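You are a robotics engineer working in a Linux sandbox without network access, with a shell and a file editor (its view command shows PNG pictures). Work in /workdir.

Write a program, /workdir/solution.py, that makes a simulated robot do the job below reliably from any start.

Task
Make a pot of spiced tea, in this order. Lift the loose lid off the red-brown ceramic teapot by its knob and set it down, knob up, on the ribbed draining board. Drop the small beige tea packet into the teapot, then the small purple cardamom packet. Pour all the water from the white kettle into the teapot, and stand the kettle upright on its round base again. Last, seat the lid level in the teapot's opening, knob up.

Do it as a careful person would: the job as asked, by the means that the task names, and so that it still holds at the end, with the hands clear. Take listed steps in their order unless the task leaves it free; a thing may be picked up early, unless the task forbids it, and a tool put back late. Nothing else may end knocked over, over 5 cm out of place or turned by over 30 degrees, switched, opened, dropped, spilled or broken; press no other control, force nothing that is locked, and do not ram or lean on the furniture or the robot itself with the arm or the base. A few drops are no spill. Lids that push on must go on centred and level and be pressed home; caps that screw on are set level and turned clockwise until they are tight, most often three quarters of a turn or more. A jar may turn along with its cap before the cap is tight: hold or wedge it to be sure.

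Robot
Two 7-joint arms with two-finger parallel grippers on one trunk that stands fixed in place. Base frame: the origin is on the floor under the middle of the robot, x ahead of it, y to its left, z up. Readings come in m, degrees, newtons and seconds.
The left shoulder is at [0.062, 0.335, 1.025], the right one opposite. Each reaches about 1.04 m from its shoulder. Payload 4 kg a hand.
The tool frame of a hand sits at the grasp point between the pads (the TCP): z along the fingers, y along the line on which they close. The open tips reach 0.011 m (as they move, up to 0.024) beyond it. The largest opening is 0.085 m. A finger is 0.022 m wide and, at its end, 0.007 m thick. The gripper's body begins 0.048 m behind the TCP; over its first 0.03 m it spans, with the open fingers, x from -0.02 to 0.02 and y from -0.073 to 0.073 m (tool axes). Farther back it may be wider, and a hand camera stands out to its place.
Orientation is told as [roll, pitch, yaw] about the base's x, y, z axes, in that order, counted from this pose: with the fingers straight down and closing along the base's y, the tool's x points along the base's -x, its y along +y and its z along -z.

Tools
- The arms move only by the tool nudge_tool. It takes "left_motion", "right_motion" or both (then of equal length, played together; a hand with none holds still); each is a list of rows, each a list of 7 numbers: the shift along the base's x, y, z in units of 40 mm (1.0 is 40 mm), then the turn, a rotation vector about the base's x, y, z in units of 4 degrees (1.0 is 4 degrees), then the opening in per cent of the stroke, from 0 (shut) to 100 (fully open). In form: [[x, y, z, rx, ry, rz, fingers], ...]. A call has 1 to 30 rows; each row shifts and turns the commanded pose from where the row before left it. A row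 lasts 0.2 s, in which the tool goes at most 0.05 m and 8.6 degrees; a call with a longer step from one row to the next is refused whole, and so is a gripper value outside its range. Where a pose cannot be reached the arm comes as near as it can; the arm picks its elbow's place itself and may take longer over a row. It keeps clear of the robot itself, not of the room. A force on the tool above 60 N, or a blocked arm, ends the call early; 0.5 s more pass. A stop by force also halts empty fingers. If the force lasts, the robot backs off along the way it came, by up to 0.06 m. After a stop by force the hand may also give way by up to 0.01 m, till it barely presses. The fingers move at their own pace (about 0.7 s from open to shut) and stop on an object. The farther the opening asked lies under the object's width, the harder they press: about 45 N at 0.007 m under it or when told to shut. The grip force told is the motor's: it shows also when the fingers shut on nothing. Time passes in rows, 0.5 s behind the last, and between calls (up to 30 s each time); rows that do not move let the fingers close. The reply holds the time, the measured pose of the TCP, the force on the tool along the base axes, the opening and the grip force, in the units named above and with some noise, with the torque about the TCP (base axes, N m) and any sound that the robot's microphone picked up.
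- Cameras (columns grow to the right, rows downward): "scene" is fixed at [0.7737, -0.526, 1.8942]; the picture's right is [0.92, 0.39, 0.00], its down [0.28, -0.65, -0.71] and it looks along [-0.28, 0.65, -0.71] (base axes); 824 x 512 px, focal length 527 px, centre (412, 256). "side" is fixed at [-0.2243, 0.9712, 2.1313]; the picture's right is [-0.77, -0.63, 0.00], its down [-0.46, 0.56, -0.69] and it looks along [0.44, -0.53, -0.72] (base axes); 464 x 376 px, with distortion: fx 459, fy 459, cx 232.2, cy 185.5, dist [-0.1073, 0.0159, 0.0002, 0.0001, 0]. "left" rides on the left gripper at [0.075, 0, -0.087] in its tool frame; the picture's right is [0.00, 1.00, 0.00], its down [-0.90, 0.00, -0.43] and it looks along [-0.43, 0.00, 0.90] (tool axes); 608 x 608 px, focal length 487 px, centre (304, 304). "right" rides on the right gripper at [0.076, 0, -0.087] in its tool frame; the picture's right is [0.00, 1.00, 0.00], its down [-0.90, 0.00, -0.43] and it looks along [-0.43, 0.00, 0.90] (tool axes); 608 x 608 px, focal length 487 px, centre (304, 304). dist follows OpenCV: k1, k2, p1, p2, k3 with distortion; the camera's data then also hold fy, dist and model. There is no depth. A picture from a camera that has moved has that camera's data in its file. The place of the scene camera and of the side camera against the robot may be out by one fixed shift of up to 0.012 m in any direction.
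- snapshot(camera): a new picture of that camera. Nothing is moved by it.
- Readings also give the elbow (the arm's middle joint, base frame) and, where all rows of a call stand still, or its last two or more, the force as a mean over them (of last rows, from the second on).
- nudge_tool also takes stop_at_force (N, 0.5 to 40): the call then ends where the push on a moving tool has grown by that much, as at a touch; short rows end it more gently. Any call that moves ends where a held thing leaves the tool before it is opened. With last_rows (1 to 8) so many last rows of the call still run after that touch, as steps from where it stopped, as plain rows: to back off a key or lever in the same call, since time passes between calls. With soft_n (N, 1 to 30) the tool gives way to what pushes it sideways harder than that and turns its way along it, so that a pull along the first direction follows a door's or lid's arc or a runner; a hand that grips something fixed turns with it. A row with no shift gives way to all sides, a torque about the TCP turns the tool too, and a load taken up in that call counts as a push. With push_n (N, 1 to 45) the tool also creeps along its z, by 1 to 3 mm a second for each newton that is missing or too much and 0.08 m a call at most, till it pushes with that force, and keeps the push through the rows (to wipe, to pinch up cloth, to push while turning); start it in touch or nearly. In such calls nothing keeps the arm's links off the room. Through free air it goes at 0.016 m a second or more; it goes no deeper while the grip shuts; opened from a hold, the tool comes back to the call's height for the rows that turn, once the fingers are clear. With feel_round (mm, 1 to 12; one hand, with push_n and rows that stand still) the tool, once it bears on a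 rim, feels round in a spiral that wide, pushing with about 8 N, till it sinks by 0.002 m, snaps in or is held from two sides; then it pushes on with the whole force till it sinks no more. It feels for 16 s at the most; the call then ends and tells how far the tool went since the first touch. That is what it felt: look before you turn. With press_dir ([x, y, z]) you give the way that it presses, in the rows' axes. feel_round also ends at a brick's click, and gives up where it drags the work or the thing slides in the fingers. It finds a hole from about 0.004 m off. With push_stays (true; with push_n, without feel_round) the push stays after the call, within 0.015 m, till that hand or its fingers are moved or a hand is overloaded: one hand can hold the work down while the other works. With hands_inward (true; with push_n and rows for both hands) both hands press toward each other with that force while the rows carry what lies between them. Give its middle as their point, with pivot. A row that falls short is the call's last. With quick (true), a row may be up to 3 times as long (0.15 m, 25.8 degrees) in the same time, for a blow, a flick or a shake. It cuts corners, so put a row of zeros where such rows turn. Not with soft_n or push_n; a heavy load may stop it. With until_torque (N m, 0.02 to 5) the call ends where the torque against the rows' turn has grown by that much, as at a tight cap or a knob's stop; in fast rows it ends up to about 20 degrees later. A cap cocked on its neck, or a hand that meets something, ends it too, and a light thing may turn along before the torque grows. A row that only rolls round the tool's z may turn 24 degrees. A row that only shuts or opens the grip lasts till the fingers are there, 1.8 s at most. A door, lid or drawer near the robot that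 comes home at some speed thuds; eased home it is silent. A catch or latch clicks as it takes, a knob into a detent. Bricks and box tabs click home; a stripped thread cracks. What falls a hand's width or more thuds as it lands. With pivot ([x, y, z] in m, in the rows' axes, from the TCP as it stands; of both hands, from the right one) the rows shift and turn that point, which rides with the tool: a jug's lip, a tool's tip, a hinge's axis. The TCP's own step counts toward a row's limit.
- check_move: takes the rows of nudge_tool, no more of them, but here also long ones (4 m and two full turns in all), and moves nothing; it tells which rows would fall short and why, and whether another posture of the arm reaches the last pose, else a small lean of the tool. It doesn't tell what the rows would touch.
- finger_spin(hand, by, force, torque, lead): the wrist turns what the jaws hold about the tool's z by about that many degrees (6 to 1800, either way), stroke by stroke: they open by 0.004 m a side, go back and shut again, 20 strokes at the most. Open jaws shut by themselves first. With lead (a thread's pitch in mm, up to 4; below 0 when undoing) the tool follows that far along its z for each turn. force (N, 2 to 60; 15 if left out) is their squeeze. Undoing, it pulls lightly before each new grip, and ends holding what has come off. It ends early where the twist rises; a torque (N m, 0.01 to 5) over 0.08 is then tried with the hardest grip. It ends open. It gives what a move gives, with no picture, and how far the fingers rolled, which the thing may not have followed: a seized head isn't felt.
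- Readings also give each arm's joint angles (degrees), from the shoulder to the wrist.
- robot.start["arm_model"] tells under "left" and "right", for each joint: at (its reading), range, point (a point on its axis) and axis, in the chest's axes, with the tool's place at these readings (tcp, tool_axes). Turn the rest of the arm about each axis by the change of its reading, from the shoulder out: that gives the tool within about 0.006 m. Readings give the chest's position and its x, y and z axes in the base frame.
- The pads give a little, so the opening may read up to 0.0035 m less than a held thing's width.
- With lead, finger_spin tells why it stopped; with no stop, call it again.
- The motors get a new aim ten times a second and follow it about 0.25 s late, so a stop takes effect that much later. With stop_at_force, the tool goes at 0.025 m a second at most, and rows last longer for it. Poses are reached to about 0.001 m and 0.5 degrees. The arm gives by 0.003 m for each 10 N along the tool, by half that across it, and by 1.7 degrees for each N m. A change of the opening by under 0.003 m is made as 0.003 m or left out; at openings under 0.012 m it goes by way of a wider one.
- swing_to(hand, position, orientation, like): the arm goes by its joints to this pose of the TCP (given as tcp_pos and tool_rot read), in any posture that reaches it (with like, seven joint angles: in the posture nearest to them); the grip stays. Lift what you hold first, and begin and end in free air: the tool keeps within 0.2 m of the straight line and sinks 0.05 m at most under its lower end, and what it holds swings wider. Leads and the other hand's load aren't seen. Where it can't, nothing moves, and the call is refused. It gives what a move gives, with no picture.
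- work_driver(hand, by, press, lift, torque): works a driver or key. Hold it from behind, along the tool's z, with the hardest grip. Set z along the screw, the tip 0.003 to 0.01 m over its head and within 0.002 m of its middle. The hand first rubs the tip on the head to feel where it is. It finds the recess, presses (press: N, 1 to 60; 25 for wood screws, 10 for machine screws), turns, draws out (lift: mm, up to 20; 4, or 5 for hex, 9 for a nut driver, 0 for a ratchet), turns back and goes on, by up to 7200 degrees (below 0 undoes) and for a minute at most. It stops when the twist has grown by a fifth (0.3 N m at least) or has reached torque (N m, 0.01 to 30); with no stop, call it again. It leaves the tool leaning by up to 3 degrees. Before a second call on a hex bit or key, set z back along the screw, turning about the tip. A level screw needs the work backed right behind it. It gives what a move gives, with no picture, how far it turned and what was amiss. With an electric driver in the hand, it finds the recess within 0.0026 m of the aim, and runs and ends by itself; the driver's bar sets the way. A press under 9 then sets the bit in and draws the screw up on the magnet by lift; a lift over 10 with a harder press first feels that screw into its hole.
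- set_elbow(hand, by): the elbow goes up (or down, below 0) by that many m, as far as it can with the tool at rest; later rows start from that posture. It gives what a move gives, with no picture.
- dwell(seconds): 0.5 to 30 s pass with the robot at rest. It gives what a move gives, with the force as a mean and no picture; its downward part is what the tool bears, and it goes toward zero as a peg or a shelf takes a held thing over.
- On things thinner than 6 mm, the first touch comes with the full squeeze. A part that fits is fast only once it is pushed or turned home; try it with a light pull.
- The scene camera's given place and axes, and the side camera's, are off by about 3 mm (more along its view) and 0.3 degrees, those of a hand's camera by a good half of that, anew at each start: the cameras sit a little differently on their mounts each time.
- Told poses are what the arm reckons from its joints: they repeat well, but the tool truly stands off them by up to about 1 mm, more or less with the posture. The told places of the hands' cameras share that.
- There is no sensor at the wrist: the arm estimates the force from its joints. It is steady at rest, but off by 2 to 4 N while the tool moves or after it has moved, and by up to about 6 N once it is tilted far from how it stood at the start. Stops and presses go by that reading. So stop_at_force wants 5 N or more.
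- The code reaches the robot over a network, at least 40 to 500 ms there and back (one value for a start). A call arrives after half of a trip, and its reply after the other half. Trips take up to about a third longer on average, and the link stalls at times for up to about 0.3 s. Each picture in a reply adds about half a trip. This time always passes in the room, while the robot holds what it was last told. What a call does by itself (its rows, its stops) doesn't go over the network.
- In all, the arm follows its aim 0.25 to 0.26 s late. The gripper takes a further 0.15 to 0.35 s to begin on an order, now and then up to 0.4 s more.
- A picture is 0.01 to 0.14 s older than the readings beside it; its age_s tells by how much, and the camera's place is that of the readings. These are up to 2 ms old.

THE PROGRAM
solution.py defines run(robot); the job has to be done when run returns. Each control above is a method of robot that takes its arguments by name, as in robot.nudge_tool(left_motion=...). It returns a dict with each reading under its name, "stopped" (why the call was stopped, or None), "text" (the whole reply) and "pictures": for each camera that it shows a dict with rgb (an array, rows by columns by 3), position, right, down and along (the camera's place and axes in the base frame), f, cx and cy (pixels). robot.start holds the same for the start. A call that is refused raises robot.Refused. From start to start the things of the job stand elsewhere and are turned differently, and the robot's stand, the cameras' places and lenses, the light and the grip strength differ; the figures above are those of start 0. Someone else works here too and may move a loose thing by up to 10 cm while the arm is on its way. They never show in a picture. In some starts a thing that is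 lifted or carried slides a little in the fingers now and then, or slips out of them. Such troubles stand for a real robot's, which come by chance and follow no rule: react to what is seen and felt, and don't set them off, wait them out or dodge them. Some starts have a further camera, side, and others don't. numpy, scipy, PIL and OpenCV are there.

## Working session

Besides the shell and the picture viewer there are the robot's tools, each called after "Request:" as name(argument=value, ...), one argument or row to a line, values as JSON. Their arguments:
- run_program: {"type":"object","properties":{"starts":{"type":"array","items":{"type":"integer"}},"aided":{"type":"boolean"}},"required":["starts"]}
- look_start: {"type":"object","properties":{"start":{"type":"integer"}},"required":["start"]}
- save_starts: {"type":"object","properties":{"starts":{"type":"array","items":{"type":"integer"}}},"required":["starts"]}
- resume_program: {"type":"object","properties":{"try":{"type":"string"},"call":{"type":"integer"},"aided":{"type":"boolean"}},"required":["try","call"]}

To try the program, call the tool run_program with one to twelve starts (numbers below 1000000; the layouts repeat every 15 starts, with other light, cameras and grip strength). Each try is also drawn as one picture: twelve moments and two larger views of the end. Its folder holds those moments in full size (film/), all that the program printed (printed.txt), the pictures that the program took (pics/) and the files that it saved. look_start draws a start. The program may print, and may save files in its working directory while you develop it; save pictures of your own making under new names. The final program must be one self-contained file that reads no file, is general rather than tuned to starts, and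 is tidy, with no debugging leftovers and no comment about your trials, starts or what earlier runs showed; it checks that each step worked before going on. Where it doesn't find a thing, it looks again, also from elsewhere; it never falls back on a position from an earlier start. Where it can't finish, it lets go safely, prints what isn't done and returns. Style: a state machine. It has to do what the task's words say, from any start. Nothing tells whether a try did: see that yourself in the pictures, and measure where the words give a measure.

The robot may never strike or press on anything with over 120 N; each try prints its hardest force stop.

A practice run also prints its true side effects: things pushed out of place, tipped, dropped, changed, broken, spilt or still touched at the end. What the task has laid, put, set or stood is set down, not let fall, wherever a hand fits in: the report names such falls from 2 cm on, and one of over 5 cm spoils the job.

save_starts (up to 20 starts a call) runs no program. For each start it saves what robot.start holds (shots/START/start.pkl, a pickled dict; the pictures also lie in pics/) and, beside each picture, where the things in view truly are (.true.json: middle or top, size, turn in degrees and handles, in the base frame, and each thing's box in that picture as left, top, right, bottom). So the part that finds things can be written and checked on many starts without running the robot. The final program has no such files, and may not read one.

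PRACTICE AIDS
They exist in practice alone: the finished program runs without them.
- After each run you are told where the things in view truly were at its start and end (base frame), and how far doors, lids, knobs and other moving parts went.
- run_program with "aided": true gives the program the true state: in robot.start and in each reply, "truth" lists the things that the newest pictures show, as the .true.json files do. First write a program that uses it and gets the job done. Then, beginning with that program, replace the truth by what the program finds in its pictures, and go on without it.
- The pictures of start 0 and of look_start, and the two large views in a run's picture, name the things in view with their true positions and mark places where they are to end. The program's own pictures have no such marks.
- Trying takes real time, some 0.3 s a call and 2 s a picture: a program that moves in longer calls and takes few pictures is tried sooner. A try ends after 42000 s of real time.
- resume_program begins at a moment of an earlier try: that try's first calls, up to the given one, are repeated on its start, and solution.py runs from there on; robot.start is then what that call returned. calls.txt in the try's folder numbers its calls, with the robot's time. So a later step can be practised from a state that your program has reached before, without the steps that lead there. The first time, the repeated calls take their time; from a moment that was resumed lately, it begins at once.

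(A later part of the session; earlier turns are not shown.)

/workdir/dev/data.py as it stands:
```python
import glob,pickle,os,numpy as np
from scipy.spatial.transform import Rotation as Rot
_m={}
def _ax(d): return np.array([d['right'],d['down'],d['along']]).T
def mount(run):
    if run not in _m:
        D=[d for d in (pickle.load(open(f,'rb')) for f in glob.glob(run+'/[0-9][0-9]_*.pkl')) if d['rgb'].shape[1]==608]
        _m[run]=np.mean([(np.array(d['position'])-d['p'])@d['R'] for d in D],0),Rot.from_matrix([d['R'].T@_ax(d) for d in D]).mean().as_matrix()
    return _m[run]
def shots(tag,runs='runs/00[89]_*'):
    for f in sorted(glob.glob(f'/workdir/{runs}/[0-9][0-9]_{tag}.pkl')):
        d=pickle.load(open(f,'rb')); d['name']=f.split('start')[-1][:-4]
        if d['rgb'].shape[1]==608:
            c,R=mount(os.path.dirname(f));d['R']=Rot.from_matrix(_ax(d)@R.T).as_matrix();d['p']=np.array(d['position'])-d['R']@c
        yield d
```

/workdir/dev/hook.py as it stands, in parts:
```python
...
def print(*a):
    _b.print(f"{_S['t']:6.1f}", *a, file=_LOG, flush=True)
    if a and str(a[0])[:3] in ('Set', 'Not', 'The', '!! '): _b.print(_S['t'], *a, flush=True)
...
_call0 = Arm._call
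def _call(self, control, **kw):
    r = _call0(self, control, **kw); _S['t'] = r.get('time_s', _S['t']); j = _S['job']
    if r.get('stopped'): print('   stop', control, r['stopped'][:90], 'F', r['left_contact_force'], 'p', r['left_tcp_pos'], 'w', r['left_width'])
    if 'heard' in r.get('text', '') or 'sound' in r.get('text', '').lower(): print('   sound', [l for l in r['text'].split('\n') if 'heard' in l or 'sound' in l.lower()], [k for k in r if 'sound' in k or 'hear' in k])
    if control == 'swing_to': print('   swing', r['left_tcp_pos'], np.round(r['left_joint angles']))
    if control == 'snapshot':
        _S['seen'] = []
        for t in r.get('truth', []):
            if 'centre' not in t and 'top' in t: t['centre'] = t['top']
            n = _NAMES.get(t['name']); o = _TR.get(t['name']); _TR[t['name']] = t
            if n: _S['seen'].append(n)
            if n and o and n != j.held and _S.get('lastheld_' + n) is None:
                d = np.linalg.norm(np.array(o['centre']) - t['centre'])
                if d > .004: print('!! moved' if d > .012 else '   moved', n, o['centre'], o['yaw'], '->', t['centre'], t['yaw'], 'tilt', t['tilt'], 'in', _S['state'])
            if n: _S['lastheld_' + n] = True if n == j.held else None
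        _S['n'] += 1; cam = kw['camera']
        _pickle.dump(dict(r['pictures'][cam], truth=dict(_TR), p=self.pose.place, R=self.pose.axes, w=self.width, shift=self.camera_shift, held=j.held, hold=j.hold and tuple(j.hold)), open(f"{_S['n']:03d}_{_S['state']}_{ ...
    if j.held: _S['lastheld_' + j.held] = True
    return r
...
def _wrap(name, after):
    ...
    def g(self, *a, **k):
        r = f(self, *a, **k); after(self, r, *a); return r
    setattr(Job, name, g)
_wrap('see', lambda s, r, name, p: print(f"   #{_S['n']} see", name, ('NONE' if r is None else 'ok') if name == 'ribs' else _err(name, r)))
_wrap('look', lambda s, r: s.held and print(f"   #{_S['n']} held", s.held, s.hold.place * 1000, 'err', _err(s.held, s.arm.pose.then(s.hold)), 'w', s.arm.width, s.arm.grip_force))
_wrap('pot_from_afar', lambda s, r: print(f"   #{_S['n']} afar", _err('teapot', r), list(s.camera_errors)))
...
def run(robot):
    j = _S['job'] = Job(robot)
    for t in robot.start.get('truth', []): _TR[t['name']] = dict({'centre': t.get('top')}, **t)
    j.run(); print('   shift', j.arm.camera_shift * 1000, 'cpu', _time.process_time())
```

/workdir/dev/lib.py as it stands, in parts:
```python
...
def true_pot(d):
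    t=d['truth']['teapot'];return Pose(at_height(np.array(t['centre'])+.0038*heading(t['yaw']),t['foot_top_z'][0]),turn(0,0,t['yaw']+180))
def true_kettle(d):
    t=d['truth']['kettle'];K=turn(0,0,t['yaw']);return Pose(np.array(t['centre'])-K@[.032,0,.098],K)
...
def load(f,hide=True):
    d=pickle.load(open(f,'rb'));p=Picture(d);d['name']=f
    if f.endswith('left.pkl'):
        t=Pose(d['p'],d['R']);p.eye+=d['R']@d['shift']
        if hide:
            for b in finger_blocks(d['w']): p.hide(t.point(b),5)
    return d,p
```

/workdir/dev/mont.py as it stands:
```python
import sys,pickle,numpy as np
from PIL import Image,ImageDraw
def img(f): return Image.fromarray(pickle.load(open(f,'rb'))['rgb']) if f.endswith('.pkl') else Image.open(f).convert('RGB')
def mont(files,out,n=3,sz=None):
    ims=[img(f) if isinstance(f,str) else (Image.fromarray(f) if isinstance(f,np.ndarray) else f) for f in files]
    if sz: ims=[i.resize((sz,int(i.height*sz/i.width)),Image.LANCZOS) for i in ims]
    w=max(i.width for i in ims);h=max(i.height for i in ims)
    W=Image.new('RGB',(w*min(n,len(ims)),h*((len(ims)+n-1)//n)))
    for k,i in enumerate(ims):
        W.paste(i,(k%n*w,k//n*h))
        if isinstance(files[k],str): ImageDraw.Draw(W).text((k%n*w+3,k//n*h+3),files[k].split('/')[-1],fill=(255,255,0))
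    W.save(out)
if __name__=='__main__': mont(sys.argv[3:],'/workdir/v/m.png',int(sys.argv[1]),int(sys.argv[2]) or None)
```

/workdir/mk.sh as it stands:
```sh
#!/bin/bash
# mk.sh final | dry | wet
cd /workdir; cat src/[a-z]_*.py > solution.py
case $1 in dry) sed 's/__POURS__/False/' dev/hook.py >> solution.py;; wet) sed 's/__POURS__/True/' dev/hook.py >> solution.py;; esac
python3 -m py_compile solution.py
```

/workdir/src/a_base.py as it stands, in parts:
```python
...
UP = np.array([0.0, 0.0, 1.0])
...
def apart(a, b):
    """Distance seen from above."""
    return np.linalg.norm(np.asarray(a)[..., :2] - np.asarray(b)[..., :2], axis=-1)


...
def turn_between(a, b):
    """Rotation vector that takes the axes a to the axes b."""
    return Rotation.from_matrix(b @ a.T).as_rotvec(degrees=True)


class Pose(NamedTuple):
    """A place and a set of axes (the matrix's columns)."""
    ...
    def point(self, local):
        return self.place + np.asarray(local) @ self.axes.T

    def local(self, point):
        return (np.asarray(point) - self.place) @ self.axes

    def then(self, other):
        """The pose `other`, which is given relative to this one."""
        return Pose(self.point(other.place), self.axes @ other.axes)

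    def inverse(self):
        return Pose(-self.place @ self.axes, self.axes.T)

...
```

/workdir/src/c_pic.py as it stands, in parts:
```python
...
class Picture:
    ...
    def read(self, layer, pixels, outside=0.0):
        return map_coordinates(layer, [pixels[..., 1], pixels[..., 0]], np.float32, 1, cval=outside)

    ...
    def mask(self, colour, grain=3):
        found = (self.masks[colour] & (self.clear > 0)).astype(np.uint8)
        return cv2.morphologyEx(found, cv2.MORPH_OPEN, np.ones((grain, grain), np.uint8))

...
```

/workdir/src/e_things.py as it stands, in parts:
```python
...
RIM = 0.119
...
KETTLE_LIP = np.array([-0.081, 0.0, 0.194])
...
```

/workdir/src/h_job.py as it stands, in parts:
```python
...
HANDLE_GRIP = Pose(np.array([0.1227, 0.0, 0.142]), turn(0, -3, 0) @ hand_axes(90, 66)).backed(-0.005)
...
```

```bash
cd /workdir && python3 - <<'E'
p='dev/hook.py'; s=open(p).read()
s=s.replace("            if 'centre' not in t and 'top' in t: t['centre'] = t['top']\n","            if 'centre' not in t: continue\n")
s=s.replace("_TR[t['name']] = dict({'centre': t.get('top')}, **t)","_TR.update({t['name']: t} if 'centre' in t else {})")
s=s.replace("def _call(self, control, **kw):\n    r = _call0(self, control, **kw); _S","def _call(self, control, **kw):\n    r = _call0(self, control, **kw)\n    try: _logged(self, control, kw, r)\n    except Exception as e: print('   hook', repr(e))\n    return r\ndef _logged(self, control, kw, r):\n    _S")
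s=s.replace("        r = f(self, *a, **k); after(self, r, *a); return r","        r = f(self, *a, **k)\n        try: after(self, r, *a)\n        except Exception as e: print('   hook', name, repr(e))\n        return r")
s=s.replace("'!! moved' if d > .012 else","'!! moved' if d > .012 and t['tilt'] < 20 else")
open(p,'w').write(s)
E
./mk.sh dry; grep -v swing runs/014_start32/log.txt | sed -n '1,200p' | cut -c1-170
```

```text
   0.0 SURVEY
  13.1    #2 see ribs ok
  13.1    #2 see beige [ 0.6 -1.5  0.9]
  13.1    #2 see purple NONE
  21.1    #3 see teapot [ 1.3 -0.6  0. ]
  21.1    #3 see lid [-0.  -0.4  0.1]
  28.6    #4 see purple NONE
  35.9    #5 see purple NONE
  42.5    #6 see purple [ 0.7 -1.9 -1.9]
  42.5 GRASP_LID
  48.9    #7 see lid [-0.5  0.1  0.6]
  51.1    #8 see lid [-0.  -0.2  1. ]
  57.9    #9 held lid [-0.2  0.2 50. ] err [-0.5 -0.5  0.9] w 0.0199 21.8
  57.9 PARK_LID
  62.2    #10 held lid [-1.4 -0.  50.8] err [-0.8 -0.5 -0.4] w 0.0199 21.9
  62.2    #10 see beige NONE
  62.2    #10 see purple [-0.7 -0.5 -1.3]
  64.7    #11 held lid [-1.7 -0.  51.2] err [-0.5  0.4  0. ] w 0.0199 21.6
  69.7    lowered True [-0.1 -0.2 -0.1]
  73.5    #12 see lid [-0.4  0.7  1.9]
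  73.5 GRASP_PACKET
  73.5    side 323.2094540300959
  82.5    #13 see beige [-1.4 -0.1  2.5]
  85.0    #14 see beige [-1.4  0.2  1.6]
  91.8    #15 held beige [ 6.6  0.4 23.3] err [-1.4  0.2 -0.2] w 0.0497 3.7
  91.8 DROP_PACKET
 100.6    #16 held beige [ 6.4  0.5 22.9] err [-0.6  2.   0.4] w 0.0497 3.7
 100.6    #16 see teapot [-0.3  0.7  0. ]
 103.7    #17 held beige [ 5.   1.3 24.4] err [-1.7  2.2  1.2] w 0.0497 4.3
 108.7    sound ['heard: thud'] ['heard']
 115.1    #18 see teapot [-0.4  1.   0. ]
 115.1 GRASP_PACKET
 115.1    side 246.1021736485458
 124.3    #21 see purple [-0.3  0.9 -1.3]
 126.7    #22 see purple [ 0.   0.9 -2.8]
 133.8    #23 held purple [ 4.8  0.2 26. ] err [ 0.   1.5 -3.7] w 0.0497 4.4
 133.8 DROP_PACKET
 139.7    #24 held purple [ 5.7  0.3 25.4] err [-0.3  2.3 -1.7] w 0.0497 4.3
 139.7    #24 see teapot [-0.5  0.4  0. ]
 142.7    #25 held purple [ 3.8  1.  26. ] err [-1.1  4.1  0.4] w 0.0497 3.9
 147.6    sound ['heard: thud'] ['heard']
 154.1    #26 see teapot [-0.8  0.6  0. ]
 154.1 GRASP_KETTLE
 169.3    #29 kettle [1.1 0.8 0.3] [  0.   0. -60.] seat [1.1 0.5] true tilt 0
 185.3    #31 hang [-0.  0. -0.] [ 0. -0. -0.] w 0.0227 22.1 centre err [-0.3  0.6  0.3]
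 189.4    #32 hang [-0.1  0.   1.3] [-3.2 -7.2  2.2] w 0.0262 21.4 centre err [-1.  -0.   0.4]
 189.4 POUR
 194.2    #33 hang [-0.3 -1.5  3.7] [ -6.3 -10.3   2.1] w 0.0276 21.9 centre err [ 2.8  3.  -2.4]
 194.2    #34 afar [-1.   0.9  0. ] ['scene', 'side']
 194.2    pour side 60 pot [463.  401.4 910. ] 177.0
 200.2    #35 afar [-0.5  1.   0. ] ['scene', 'side']
 204.6    #36 afar [-0.5  0.3  0. ] ['scene', 'side']
 215.5 STAND_KETTLE
 215.5    #37 hang [-0.1 -0.7  1.3] [ -4.9 -11.4   1.5] w 0.0283 21.9 centre err [9.6 7.5 0.6]
 218.7    #38 hang [-0.1 -0.7  1.3] [ -4.9 -11.4   1.5] w 0.0287 21.4 centre err [6.1 8.1 1.9]
 220.6    #39 hang [-0.3 -0.4  1.6] [ -4.2 -11.5   2.2] w 0.029 22.4 centre err [7.  6.4 2.6]
 226.2    lowered True [-0.2  1.8  1.2]
 238.2    #40 kettle [-0.2 -0.   1.5] [ -0.   -0.2 -56.7] seat [1.1 0.5] true tilt 0
 238.2 GRASP_LID
 247.8    #41 see lid [-0.6  0.6  1.6]
 250.0    #42 see lid [-0.7  0.5  0.9]
 257.2    #43 held lid [-1.5  0.1 51.4] err [-1.  -0.7  0.1] w 0.0199 22.1
 257.2 SEAT_LID
 262.3    #44 held lid [-1.9  0.9 50.7] err [-1.4 -0.1  0.5] w 0.0199 21.9
 262.3    #44 see teapot [-3.   0.1  0. ]
 269.5    stop nudge_tool stopped in row 9 (left hand): the force on the tool changed by as much as was asked; the c F [0.4, 0.3, 0.1] p [0.4624, 0.4018, 1.07] w 0.0199
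 269.5    lowered True [0.6 0.5 0.3]
 272.9    #45 see teapot [-0.2 -0.   0. ]
 272.9 WITHDRAW
 278.0 The tea is made.
 278.0    shift [-3.4  2.2  1. ] cpu 8.290050579
```

```bash
cd /workdir && grep -v swing runs/014_start33/log.txt | sed -n '14,28p' | cut -c1-170; for s in 29 30 31 34 35 36; do echo == $s; grep -E "stop|moved|NONE|hang|kettle|afar|lowered" runs/014_start$s/log.txt | cut -c1-170; done
```

```text
  34.8    #7 see purple NONE
  36.8    #8 held lid [-0.7 -1.  51.5] err [-0.3 -0.2 -0.4] w 0.0196 33.3
  41.0    lowered True [ 0.2 -0.4 -0.1]
  44.4    #9 see lid [1.2 0.5 2.3]
  44.4 GRASP_PACKET
  44.4    side 318.17106454555517
  52.7    #10 see beige [-0.8  0.5  2.4]
  54.8    #11 see beige NONE
  54.8 Setback while trying to take a packet: beige: not where it was
  58.7 GRASP_PACKET
  65.0    #12 see beige [-0.2  0.1  1. ]
  65.0    side 318.3980291744015
  72.5    #13 see beige [-0.7 -0.4  2.4]
  74.3    #14 see beige NONE
  74.3 Setback while trying to take a packet: beige: not where it was
== 29
  29.4    #7 see beige NONE
  29.4    #7 see purple NONE
  35.3    lowered True [ 0.4  0.6 -0.1]
 123.2    #26 kettle [-0.1  0.6  0.1] [  0.   0. -60.] seat [723.9 651.4] true tilt 0
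 138.1    #28 hang [-0. -0. -0.] [ 0.  0. -0.] w 0.0223 26.1 centre err [-0.5 -0.2 -0.4]
 141.2    #29 hang [-0.5  0.2  0.4] [-2.4 -7.4  1.9] w 0.0257 25.4 centre err [-0.4  0.2 -0.8]
 144.5    #30 hang [-0.1 -0.4  0.8] [-6.2 -9.8  5. ] w 0.0267 26.0 centre err [-1.4 -1.3 -2.1]
== 30
  32.5    #7 see beige NONE
  32.5    #7 see purple NONE
  39.4    lowered True [ 0.8  0.6 -0. ]
 154.2    #26 kettle [-0.2  0.2 -0.7] [  0.    0.  -60.2] seat [-0.2 -0.1] true tilt 0
 169.5    #28 hang [-0. -0. -0.] [-0. -0.  0.] w 0.0224 33.2 centre err [-0.1  1.3 -1.7]
 172.9    #29 hang [-0.5  0.   0.8] [ 0. -3.  0.] w 0.0241 34.2 centre err [ 0.   0.9 -0.8]
 177.5    #30 hang [-0.2 -0.2  2.2] [-2.3 -4.2  1.7] w 0.0248 33.4 centre err [-0.1  0.9 -1.2]
== 31
  28.4    #7 see beige NONE
  28.4    #7 see purple NONE
  34.7    stop nudge_tool stopped in row 10 (left hand): the force on the tool changed by as much as was asked; the  F [1.1, -0.1, 0.4] p [0.48, 0.1871, 0.9687] w 0.0195
  34.7    lowered True [1.  0.1 0.3]
 126.0    #26 kettle [ 0.1 -1.7 -0. ] [  0.    0.  -60.4] seat [ 0.1 -2. ] true tilt 0
 139.3    #28 hang [-0.  0. -0.] [ 0. -0. -0.] w 0.0229 35.2 centre err [-1.4  0.1  0.8]
 142.4    #29 hang [-0.1  0.5 -0.1] [ 0.  -0.7  0.1] w 0.0229 36.1 centre err [-2.  -0.   1.5]
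 146.4    #30 hang [-0.  -0.1  0.1] [-0.9 -1.4  0.9] w 0.0231 35.4 centre err [-1.8 -0.7  1.2]
== 34
  35.2    #7 see beige NONE
  35.2    #7 see purple NONE
  43.2    lowered True [ 0.4 -0.8 -0.7]
 146.9    #26 kettle [-0.7  1.7 -0.3] [  0.    0.  -60.1] seat [723.3 702.4] true tilt 0
 163.8    #28 hang [0. 0. 0.] [ 0. -0. -0.] w 0.0224 22.0 centre err [-0.4 -0.3 -0.6]
 168.0    #29 hang [-0.2 -0.9 -0.4] [ 1.2 -5.9  1.1] w 0.0262 21.7 centre err [2.  3.8 2.6]
 173.1    #30 hang [ 0.6 -0.3 -3.2] [ 4.4 -6.   2.1] w 0.0277 21.8 centre err [1.3 6.4 9.1]
== 35
  35.0    #7 see purple NONE
  41.2    lowered True [-0.4 -0.2 -0.7]
 119.5 !! moved beige [0.399, 0.435, 0.943] -18.0 -> [0.399, 0.421, 0.943] -18.0 tilt 90 in drop_packet
 133.6    #26 kettle [-0.8  0.9 -0.2] [  0.   0. -60.] seat [-0.8  0.6] true tilt 0
 147.4    #28 hang [-0. -0. -0.] [ 0. -0. -0.] w 0.0223 27.8 centre err [-0.8  0.1 -0.4]
 150.0    #29 hang [-0.5 -0.4  0. ] [-1.7 -3.4  1.3] w 0.024 28.0 centre err [ 0.  -0.   0.1]
 154.1    #30 hang [-0.4  0.5  1. ] [-2.9 -5.1  2.6] w 0.0247 28.3 centre err [ 0.   0.9 -0.4]
 154.1    #31 afar [-1.6  1.4  0. ] ['scene', 'side']
 159.0    #32 afar [-1.5  1.5  0. ] ['scene', 'side']
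 162.4    #33 afar [-1.5  1.9  0. ] ['scene', 'side']
 170.9    #34 hang [-0.   0.1  2.3] [-6.4 -3.3  3.8] w 0.0245 27.7 centre err [-1.1  0.7 -0.2]
 174.2    #35 hang [-0.5 -2.   1.7] [-5.4 -8.7  4.6] w 0.0269 28.1 centre err [-0.2 -0.  -0.7]
 175.6    #36 hang [-0.3 -2.1  1.7] [-5.7 -8.8  4.9] w 0.0269 27.6 centre err [-0.2  0.  -0.6]
 179.3    lowered True [-0.7 -0.3  0.6]
 189.9    #37 kettle [-0.   0.9 -0.1] [  0.2  -0.3 -59.5] seat [-0.8  0.6] true tilt 0
 218.2    stop nudge_tool stopped in row 9 (left hand): the force on the tool changed by as much as was asked; the c F [-0.8, -0.2, 0.8] p [0.3935, 0.4431, 1.069] w 0.019
 218.2    lowered True [ 0.8  0.5 -0. ]
== 36
  34.5    #7 see beige NONE
  40.8    stop nudge_tool stopped in row 9 (left hand): the force on the tool changed by as much as was asked; the c F [-1.3, -0.4, 1.1] p [0.5738, 0.1641, 0.9686] w 0.01
  40.8    lowered True [0.6 0.4 0.6]
 135.2    #26 kettle [-0.3 -2.5 -0.8] [  0.    0.  -60.1] seat [-0.3 -2.8] true tilt 0
 149.1    #28 hang [-0.  0. -0.] [ 0. -0. -0.] w 0.0225 35.9 centre err [-1.1 -0.9 -1.2]
 152.1    #29 hang [-0.8  0.2  0.5] [-0.1 -2.4 -0. ] w 0.0237 36.3 centre err [-0.9 -1.6 -1.2]
 156.1    #30 hang [-0.4  0.   1.8] [-1.5 -5.8  1.3] w 0.0252 36.4 centre err [-1.7 -1.  -1.3]
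```

```bash
cd /workdir && cat > /tmp/t.py <<'E'
exec(open('/workdir/dev/lib.py').read())
d,p=load('runs/014_start33/011_grasp_packet_left.pkl')
a=d['rgb'].copy(); b=a.copy(); b[p.mask('beige')>0]=(255,255,0)
d2,p2=load('runs/014_start31/015_drop_packet_left.pkl'); d3,p3=load('runs/014_start31/023_drop_packet_left.pkl')
print({k:(v['centre'],v['tilt']) for k,v in d3['truth'].items() if 'packet' in k})
cv2.imwrite('v/a.png',cv2.resize(np.vstack([np.hstack([a,b]),np.hstack([d2['rgb'],d3['rgb']])]),None,fx=.8,fy=.8)[...,::-1])
for f in sorted(glob.glob('runs/01[34]*/0[12]*_drop_packet_left.pkl')):
    d=pickle.load(open(f,'rb'))
    if d['held'] is None: print(f[5:20],{k[:3]:((np.array(v['centre'])-true_pot(d).place).round(3).tolist(),v['tilt'],v['yaw']) for k,v in d['truth'].items() if 'packet' in k and apart(v['centre'],true_pot(d).place)<.07})
E
python3 /tmp/t.py
```

```text
{'assam packet': ([0.454, 0.452, 0.943], 90), 'cardamom packet': ([0.462, 0.443, 0.997], 104)}
013_start28/015 {'ass': ([-0.003, 0.007, 0.015], 0, 23.0)}
013_start28/023 {'ass': ([-0.003, 0.007, 0.015], 0, 23.0), 'car': ([-0.001, 0.016, 0.029], 0, 3.0)}
014_start29/015 {'ass': ([0.003, 0.01, 0.015], 0, -20.0)}
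014_start29/023 {'ass': ([0.002, 0.01, 0.015], 0, -21.0), 'car': ([-0.011, 0.005, 0.029], 0, -158.0)}
014_start30/015 {'ass': ([0.008, 0.022, 0.027], 26, -24.0)}
014_start30/023 {'ass': ([0.009, 0.022, 0.027], 26, -21.0), 'car': ([-0.004, -0.009, 0.027], 26, 54.0)}
014_start31/015 {'ass': ([-0.009, -0.008, 0.033], 90, 145.0)}
014_start31/023 {'ass': ([-0.009, -0.008, 0.033], 90, -84.0), 'car': ([-0.001, -0.017, 0.087], 104, 180.0)}
014_start32/018 {'ass': ([0.003, 0.009, 0.015], 0, 161.0)}
014_start32/026 {'ass': ([0.003, 0.008, 0.015], 0, 162.0), 'car': ([0.013, 0.004, 0.029], 0, 164.0)}
014_start34/015 {'ass': ([-0.002, 0.007, 0.015], 0, -155.0)}
014_start34/023 {'ass': ([-0.002, 0.007, 0.015], 0, -155.0), 'car': ([0.003, 0.011, 0.029], 0, 88.0)}
014_start35/015 {'ass': ([0.0, -0.008, 0.033], 90, -18.0)}
014_start35/023 {'ass': ([0.0, -0.022, 0.033], 90, -18.0), 'car': ([0.0, 0.01, 0.015], 180, 86.0)}
014_start36/015 {'ass': ([-0.001, 0.01, 0.015], 0, -93.0)}
014_start36/023 {'ass': ([-0.003, 0.008, 0.015], 0, -96.0), 'car': ([-0.013, 0.005, 0.029], 0, 98.0)}
```

View /workdir/v/a.png

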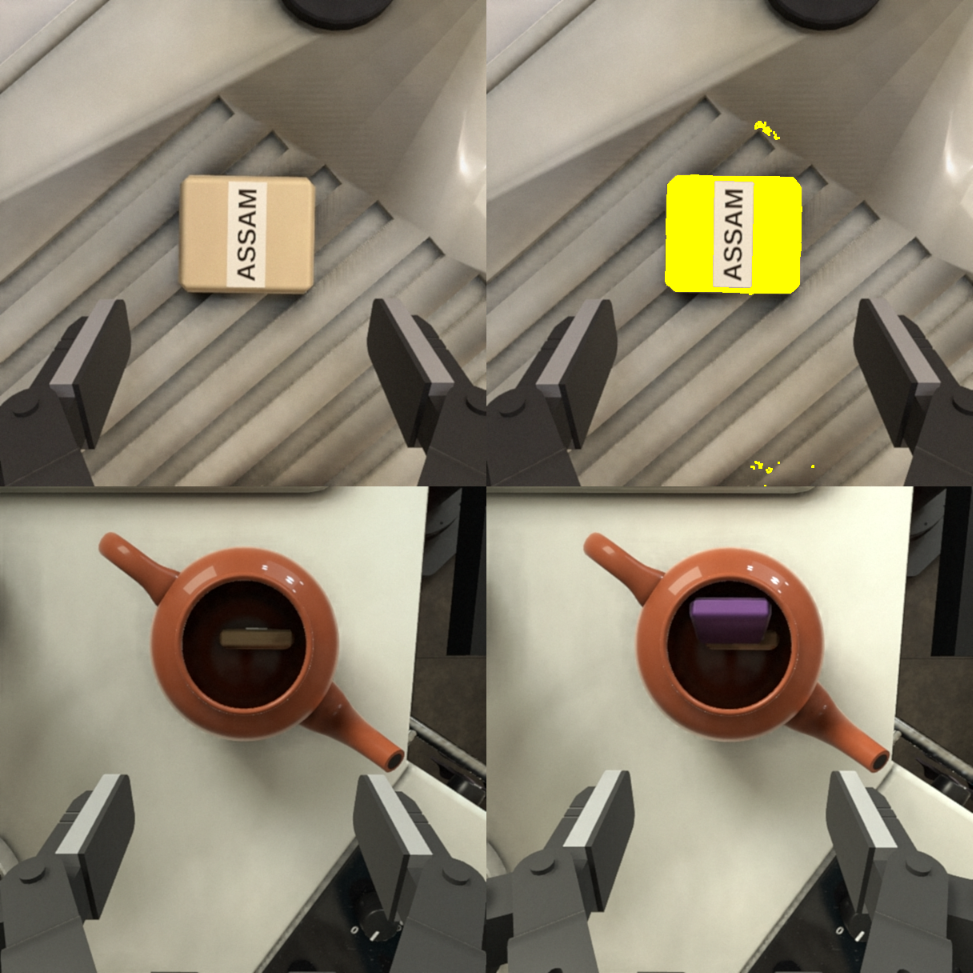

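```bash
cd /workdir && cat > /tmp/t.py <<'E'
exec(open('/workdir/dev/lib.py').read())
for r in sorted(glob.glob('runs/01[34]*')):
    fs=sorted(glob.glob(r+'/0[12]*_drop_packet_left.pkl'))
    for i in range(1,len(fs),3):
        d=pickle.load(open(fs[i],'rb'));e=pickle.load(open(fs[i+1],'rb'))
        n={'beige':'assam packet','purple':'cardamom packet'}[d['held']];t=d['truth'][n];u=e['truth'][n]
        H=Pose(d['p'],d['R']).then(Pose(*d['hold']))
        print(r[5:],d['held'],'w',d['w'],'off',((np.array(t['centre'])-true_pot(d).place-RIM*UP)*1000),'tilt',t['tilt'],'meas',round(np.degrees(np.arccos(H.axes[2,2]))),'->',u['tilt'])
E
python3 /tmp/t.py; grep -l -i "water\|pour" runs/00*/printed.txt | head; ls runs | head -40 | tr '\n' ' '
```

```text
013_start28 beige w 0.0492 off [ 0.4 -1.2 59. ] tilt 70 meas 73 -> 0
013_start28 purple w 0.0492 off [ 0.4 -1.2 59. ] tilt 70 meas 72 -> 0
014_start29 beige w 0.0496 off [ 0.4  0.5 58. ] tilt 70 meas 72 -> 0
014_start29 purple w 0.0496 off [ 0.4 -0.5 58. ] tilt 70 meas 70 -> 0
014_start30 beige w 0.0492 off [ 0.   0.2 58. ] tilt 70 meas 72 -> 26
014_start30 purple w 0.0578 off [ 0.  -1.8 55. ] tilt 70 meas 71 -> 26
014_start31 beige w 0.0575 off [-0.   0.3 53. ] tilt 73 meas 74 -> 90
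014_start31 purple w 0.0496 off [-0.  -1.7 58. ] tilt 78 meas 77 -> 104
014_start32 beige w 0.0497 off [ 1.2  0.2 58. ] tilt 70 meas 71 -> 0
014_start32 purple w 0.0497 off [ 0.2 -2.8 60. ] tilt 70 meas 71 -> 0
014_start34 beige w 0.0498 off [ 0.7 -2.1 59. ] tilt 70 meas 71 -> 0
014_start34 purple w 0.0578 off [-0.3 -4.1 56. ] tilt 70 meas 70 -> 0
014_start35 beige w 0.0571 off [ 0.4  0.2 55. ] tilt 77 meas 77 -> 90
014_start35 purple w 0.0576 off [-0.6 -1.8 56. ] tilt 70 meas 71 -> 180
014_start36 beige w 0.0573 off [ 0.5 -1.2 54. ] tilt 70 meas 74 -> 0
014_start36 purple w 0.0573 off [ 0.5 -3.2 54. ] tilt 70 meas 71 -> 0
002_start0 003_start0 004_start0 005_start0 006_start0 007_start0 008_start1 008_start6 009_start20 009_start21 009_start22 009_start23 009_start24 009_start25 009_start26 009_start27 010_start22 010_start24 011_start22 011_start23 011_start24 012_start28 012_start29 012_start30 012_start31 012_start32 012_start33 013_start28 014_start29 014_start30 014_start31 014_start32 014_start33 014_start34 014_start35 014_start36 
```

```bash
cd /workdir && cat >> dev/lib.py <<'E'
KP={'kettle':[.032,0,.098]}
def kpoints(d):
    K=true_kettle(d)
    for n in('kettle lid','kettle switch'): KP[n]=K.local(d['truth'][n]['centre'])
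def kpose(T):
    A=np.array([KP[n] for n in KP]);B=np.array([T[n]['centre'] for n in KP])
    R=Rotation.align_vectors(B-B.mean(0),A-A.mean(0))[0].as_matrix();P=Pose(B.mean(0)-R@A.mean(0),R)
    return P,np.abs(P.point(A)-B).max()
kpoints(pickle.load(open('/workdir/runs/014_start32/029_grasp_kettle_left.pkl','rb')))
E
cat > /tmp/t.py <<'E'
exec(open('/workdir/dev/lib.py').read())
print({k:np.array(v)*1000 for k,v in KP.items()})
for r in ('014_start32','014_start35'):
    for f in sorted(glob.glob(f'runs/{r}/*_pour_*.pkl')+glob.glob(f'runs/{r}/*_stand*.pkl')):
        d=pickle.load(open(f,'rb'));P,res=kpose(d['truth']);t=Pose(d['p'],d['R']);h=t.inverse().then(P);m=Pose(*d['hold']) if d['hold'] else h
        print(f[5:],'res %.1f'%(res*1000),'w',d['w'],'true',(h.inverse().place-HANDLE_GRIP.place)*1000,turn_between(np.eye(3),HANDLE_GRIP.then(h).axes),'lip-square',(HANDLE_GRIP.then(h).point(KETTLE_LIP)-KETTLE_LIP)*1000,'meas',(HANDLE_GRIP.then(m).point(KETTLE_LIP)-KETTLE_LIP)*1000)
E
python3 /tmp/t.py
```

```text
{'kettle': array([32.,  0., 98.]), 'kettle lid': array([  3.8,   1.2, 199. ]), 'kettle switch': array([ 55.8, -96.9,  22. ])}
014_start32/033_pour_left.pkl res 0.3 w 0.0276 true [-1.   1.5  0.3] [ -4.3 -10.8   3.9] lip-square [ -4.8 -13.  -38.2] meas [ -4.7  -5.8 -27. ]
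014_start32/034_pour_scene.pkl res 0.0 w 0.0276 true [-1.   0.9  0.5] [ -4.5 -10.7   4.3] lip-square [ -4.7 -13.7 -38.3] meas [ -5.3  -2.5 -40.3]
014_start32/035_pour_scene.pkl res 0.4 w 0.028 true [-0.8  1.2  0.8] [ -5.5 -11.1   5.6] lip-square [ -4.4 -18.1 -39.6] meas [ -5.3  -2.5 -40.3]
014_start32/036_pour_scene.pkl res 0.6 w 0.0224 true [-0.7 -1.1  3.1] [-1.6  0.5  0.8] lip-square [ 1.2 -0.3 -1.3] meas [ -5.3  -2.5 -40.3]
014_start32/037_stand_kettle_left.pkl res 0.7 w 0.0283 true [-0.3 -0.3  0.9] [ -8.3 -12.1   7.5] lip-square [ -4.5 -22.1 -42.5] meas [ -5.3  -2.5 -40.3]
014_start32/038_stand_kettle_left.pkl res 0.5 w 0.0287 true [-2.1  0.6  1.1] [ -7.1 -12.7   6.1] lip-square [ -3.3 -18.6 -45. ] meas [ -6.2  -1.8 -42. ]
014_start32/039_stand_kettle_left.pkl res 0.3 w 0.029 true [-0.3  0.1  2. ] [ -7.2 -12.8   6.4] lip-square [ -4.8 -19.3 -46.4] meas [ -6.2  -1.8 -42. ]
014_start32/040_stand_kettle_left.pkl res 0.2 w 0.0851 true [-140.4 -285.6  166.6] [-5.8 -3.  -7.1] lip-square [ 181.7  277.9 -197. ] meas [ -5.9  -5.1 -42.6]
014_start35/030_pour_left.pkl res 0.1 w 0.0247 true [-1.2 -0.1  0.9] [-2.9 -5.   3.3] lip-square [ -2.2  -9.3 -18.2] meas [ -2.2  -2.7 -11.8]
014_start35/031_pour_scene.pkl res 0.1 w 0.0247 true [-1.2 -0.1  0.9] [-2.9 -5.   3.3] lip-square [ -2.2  -9.3 -18.2] meas [ -3.1  -7.5 -18.9]
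014_start35/032_pour_scene.pkl res 0.1 w 0.0252 true [-1.2 -1.4  2.1] [-2.8 -5.1  3.5] lip-square [ -2.1  -9.1 -19.9] meas [ -3.1  -7.5 -18.9]
014_start35/033_pour_scene.pkl res 0.5 w 0.0223 true [-1.  -1.2  2.5] [-1.8  0.5  1.8] lip-square [ 1.6 -3.6 -0.5] meas [ -3.1  -7.5 -18.9]
014_start35/034_stand_kettle_left.pkl res 0.3 w 0.0245 true [-1.  -0.3  1.7] [-6.  -3.5  4. ] lip-square [ -1.3  -9.  -13.3] meas [ -3.1  -7.5 -18.9]
014_start35/035_stand_kettle_left.pkl res 0.4 w 0.0269 true [-0.9 -2.8  1.4] [-5.2 -8.4  5.5] lip-square [ -3.8 -13.4 -30.6] meas [ -2.   -8.6 -13. ]
014_start35/036_stand_kettle_left.pkl res 0.3 w 0.0269 true [-1.  -4.3  2.2] [-5.9 -8.   6.3] lip-square [ -3.3 -14.6 -29.9] meas [ -4.4 -11.  -32.3]
014_start35/037_stand_kettle_left.pkl res 0.3 w 0.0852 true [ -55.6 -271.6  167.2] [ -5.5  -4.  -10.1] lip-square [ 112.7  280.1 -201.9] meas [ -4.5 -12.1 -32.4]
```

```bash
cd /workdir && for r in runs/00[2-7]_start0 runs/01[01]_*; do echo $r $(wc -l < $r/calls.txt) $(tail -1 $r/calls.txt) $(ls $r | tr '\n' ' ' | cut -c1-150); done; grep -h -i -o "heard[^,]*" runs/0{0,1}*/printed.txt runs/0{0,1}*/log.txt 2>/dev/null | sort | uniq -c
```

```text
runs/002_start0 23 23 34.2 s snapshot a0.pkl a1.pkl a2.pkl a3.pkl a4.pkl b0.pkl b1.pkl b2.pkl b3.pkl calls.txt film film.png pics printed.txt s0.pkl s1.pkl solution.py
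runs/003_start0 18 18 31.3 s snapshot calls.txt closed.pkl film film.png in.pkl lifted.pkl lifted2.pkl near.pkl pics pre.pkl printed.txt sc0.pkl sc1.pkl sc2.pkl sd.pkl solution.py
runs/004_start0 43 43 53.5 s snapshot calls.txt film film.png l0.pkl l1.pkl l10.pkl l11.pkl l2.pkl l3.pkl l4.pkl l5.pkl l6.pkl l7.pkl l8.pkl l9.pkl pics printed.txt r0.pkl r1.pkl r2.pkl r3
runs/005_start0 62 62 96.0 s snapshot calls.txt film film.png h0.pkl h60.pkl o60.pkl pics printed.txt sc60.pkl sd60.pkl solution.py
runs/006_start0 106 106 180.1 s snapshot calls.txt film film.png hend.pkl pics printed.txt sd066.pkl sd072.pkl sd078.pkl sd084.pkl sd090.pkl sd096.pkl sd102.pkl sd108.pkl solution.py
runs/007_start0 73 73 123.9 s snapshot calls.txt film film.png pics printed.txt sd085.pkl sd095.pkl sd108.pkl sd200.pkl solution.py
runs/010_start22 87 87 136.1 s snapshot calls.txt film film.png log.txt p30_c.pkl p30_l.pkl p45_c.pkl p45_l.pkl p45lo_c.pkl p45lo_l.pkl p53_c.pkl p53_l.pkl pics printed.txt solution.py top_c
runs/010_start24 87 87 137.2 s snapshot calls.txt film film.png log.txt p30_c.pkl p30_l.pkl p45_c.pkl p45_l.pkl p45lo_c.pkl p45lo_l.pkl p53_c.pkl p53_l.pkl pics printed.txt solution.py top_c
runs/011_start22 110 110 164.2 s snapshot calls.txt film film.png log.txt pics printed.txt solution.py
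runs/011_start23 110 110 162.6 s snapshot calls.txt film film.png log.txt pics printed.txt solution.py
runs/011_start24 110 110 165.0 s snapshot calls.txt film film.png log.txt pics printed.txt solution.py
     10 heard: thud'] ['heard']
```

```bash
cd /workdir && cat runs/006_start0/printed.txt | tail -32 | cut -c1-200; echo; tail -22 runs/007_start0/printed.txt | cut -c1-200; ls runs/006_start0/pics | grep png | tail -5;  ls runs/007_start0/pics | grep png | tail -6
```

```text
th75 t 120.4 p [0.3772, 0.369, 1.2483] [84.2, 10.4, -130.3] F [2.3, -2.7, -11.3] T [0.08, -0.23, 0.05] w 0.0224 44.9 q [44.7, -54.6, 58.3, 126.1, -36.5, 38.4, 2.8] stop None [] []
     [2.6, -2.9, -10.8] [0.12, -0.12, -0.04] []
th78 t 125.0 p [0.379, 0.3776, 1.2493] [85.3, 7.7, -130.3] F [2.3, -4.3, -11.5] T [0.23, -0.44, 0.14] w 0.0224 45.0 q [45.8, -55.3, 60.5, 125.2, -36.9, 39.5, 1.9] stop None [] []
     [1.8, -3.5, -10.8] [0.29, -0.21, 0.07] []
     ([0.372, 0.359, 1.151], 78) [0.3732 0.3644 1.1487]
th81 t 129.9 p [0.3806, 0.3888, 1.2513] [87.1, 5.5, -130.4] F [3.3, -4.1, -11.5] T [0.26, -0.45, 0.06] w 0.0228 45.2 q [47.2, -56.7, 62.9, 124.4, -37.2, 40.4, 1.7] stop None [] []
     [0.8, -2.8, -11.1] [0.28, -0.33, 0.06] []
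th84 t 134.7 p [0.3828, 0.3971, 1.2535] [88.4, 2.1, -130.0] F [2.8, -3.1, -12.1] T [0.43, -0.44, -0.2] w 0.0228 44.4 q [47.8, -57.2, 64.5, 123.9, -38.3, 40.7, 0.5] stop None [] []
     [1.8, -2.8, -11.6] [0.3, -0.42, -0.04] []
     ([0.369, 0.369, 1.158], 83) [0.3748 0.374  1.1554]
th87 t 139.6 p [0.3838, 0.4083, 1.2559] [89.9, 0.1, -130.0] F [2.3, -3.8, -10.4] T [0.47, -0.3, 0.14] w 0.0228 45.1 q [48.7, -58.3, 66.3, 122.9, -38.6, 41.6, -0.1] stop None [] []
     [1.7, -2.8, -10.9] [0.53, -0.49, -0.04] []
th90 t 144.2 p [0.3856, 0.4184, 1.2588] [91.5, -2.4, -130.0] F [2.6, -4.0, -11.5] T [0.25, -0.52, -0.08] w 0.0228 44.5 q [49.5, -59.3, 67.9, 122.1, -39.3, 42.2, -0.9] stop None [] []
     [3.4, -3.7, -11.2] [0.26, -0.53, -0.15] []
     ([0.371, 0.381, 1.167], 88) [0.3767 0.3847 1.163 ]
th93 t 149.1 p [0.3884, 0.4293, 1.2625] [93.0, -5.2, -130.2] F [1.7, -3.5, -10.0] T [0.24, -0.46, 0.03] w 0.0228 44.6 q [50.4, -60.0, 69.5, 121.0, -40.1, 42.9, -2.2] stop None [] []
     [1.7, -3.5, -9.6] [0.24, -0.44, 0.03] []
th96 t 153.7 p [0.3898, 0.4395, 1.2667] [94.7, -7.8, -130.1] F [3.0, -3.9, -8.7] T [0.26, -0.27, 0.05] w 0.0228 44.0 q [50.9, -60.8, 70.7, 120.3, -41.1, 43.3, -3.2] stop None [] []
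     [2.9, -3.9, -8.4] [0.25, -0.25, 0.04] []
     ([0.374, 0.392, 1.18], 95) [0.3788 0.3964 1.1754]
th99 t 158.6 p [0.3923, 0.4507, 1.2703] [96.3, -10.4, -130.5] F [3.3, -2.7, -9.5] T [0.26, -0.56, -0.18] w 0.0228 44.2 q [51.9, -61.7, 72.2, 119.1, -41.7, 44.1, -4.4] stop None [] []
     [2.7, -2.7, -9.7] [0.19, -0.52, -0.21] []
th102 t 163.2 p [0.394, 0.4622, 1.2719] [97.5, -13.2, -130.8] F [1.1, -1.5, -9.9] T [0.29, -0.48, -0.13] w 0.0228 44.8 q [52.4, -62.2, 73.7, 118.0, -42.3, 45.1, -5.9] stop None [] []
     [1.2, -1.7, -9.6] [0.28, -0.46, -0.12] []
     ([0.376, 0.406, 1.19], 101) [0.381  0.4091 1.1866]
th105 t 168.1 p [0.3955, 0.4721, 1.2748] [99.3, -15.3, -131.4] F [1.8, -3.2, -9.7] T [0.45, -0.67, -0.09] w 0.0228 44.2 q [53.1, -63.2, 74.8, 117.1, -43.0, 45.6, -6.8] stop None [] []
     [1.5, -3.0, -9.8] [0.45, -0.66, -0.1] []
th108 t 172.7 p [0.3981, 0.4834, 1.2751] [100.8, -18.2, -131.9] F [0.5, -4.2, -9.9] T [0.19, -0.31, 0.35] w 0.0228 44.5 q [53.9, -63.9, 76.3, 116.3, -43.7, 46.2, -8.2] stop None [] []
     [0.4, -4.0, -9.9] [0.19, -0.31, 0.36] []
     ([0.378, 0.42, 1.2], 106) [0.3834 0.4225 1.1963]
th111 t 177.7 p [0.3995, 0.4949, 1.2768] [102.5, -20.4, -132.1] F [1.1, -3.5, -9.5] T [0.3, -0.43, 0.1] w 0.0228 44.1 q [54.2, -64.8, 77.3, 115.6, -44.6, 46.3, -9.1] stop None [] []
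     [2.0, -2.6, -8.8] [0.49, -0.45, -0.02] []

 t 101.2 p [0.3794, 0.3642, 1.2313] [81.5, 14.7, -131.2] F [1.7, -3.7, -11.5] T [0.09, -0.11, 0.1] w 0.0224 44.7 q [45.0, -54.0, 58.3, 127.2, -34.0, 37.3, 5.4] stop None [] []
th85 t 106.9 p [0.3882, 0.412, 1.2306] [88.9, 1.6, -130.1] F [0.9, -2.6, -10.7] T [0.53, -0.28, 0.05] w 0.0224 45.0 q [50.3, -60.0, 69.2, 124.5, -36.3, 40.1, 3.0] stop None [] []
     ([0.38, 0.382, 1.136], 84) [0.3764 0.3826 1.1367]
th95 t 111.2 p [0.3955, 0.4479, 1.2366] [94.0, -7.0, -130.2] F [3.3, -4.3, -9.5] T [0.26, -0.44, -0.12] w 0.0228 44.3 q [53.1, -63.3, 74.7, 121.2, -38.2, 42.7, -0.1] stop None [] []
     ([0.382, 0.406, 1.148], 93) [0.3797 0.4013 1.149 ]
th108 t 116.5 p [0.4023, 0.494, 1.2415] [100.8, -18.1, -131.4] F [1.5, -3.3, -7.8] T [0.49, -0.27, -0.02] w 0.0228 45.2 q [55.3, -67.5, 80.2, 117.7, -41.3, 45.1, -4.7] stop None [] []
     ([0.386, 0.434, 1.164], 106) [0.3846 0.4294 1.1653]
th70 t 123.7 p [0.3806, 0.3646, 1.2297] [81.8, 14.0, -131.4] F [1.3, -3.2, -9.3] T [-0.12, -0.19, 0.09] w 0.0228 43.8 q [45.7, -54.3, 59.1, 127.3, -34.3, 37.2, 5.6] stop None [] []
112_side.png
118_side.png
124_side.png
130_side.png
133_left.png
080_left.png
086_side.png
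088_side.png
091_side.png
095_side.png
```

```bash
cd /workdir && python3 - <<'E'
import cv2,numpy as np
a=cv2.imread('runs/006_start0/pics/133_left.png')
ims=[cv2.resize(cv2.imread(f'runs/007_start0/pics/{n}_side.png')[60:300,100:340],(304,304),interpolation=cv2.INTER_CUBIC) for n in('086','088','091','095')]
cv2.imwrite('v/a.png',np.hstack([a,np.vstack([np.hstack(ims[:2]),np.hstack(ims[2:])])]))
E
```

```text
(no output)
```

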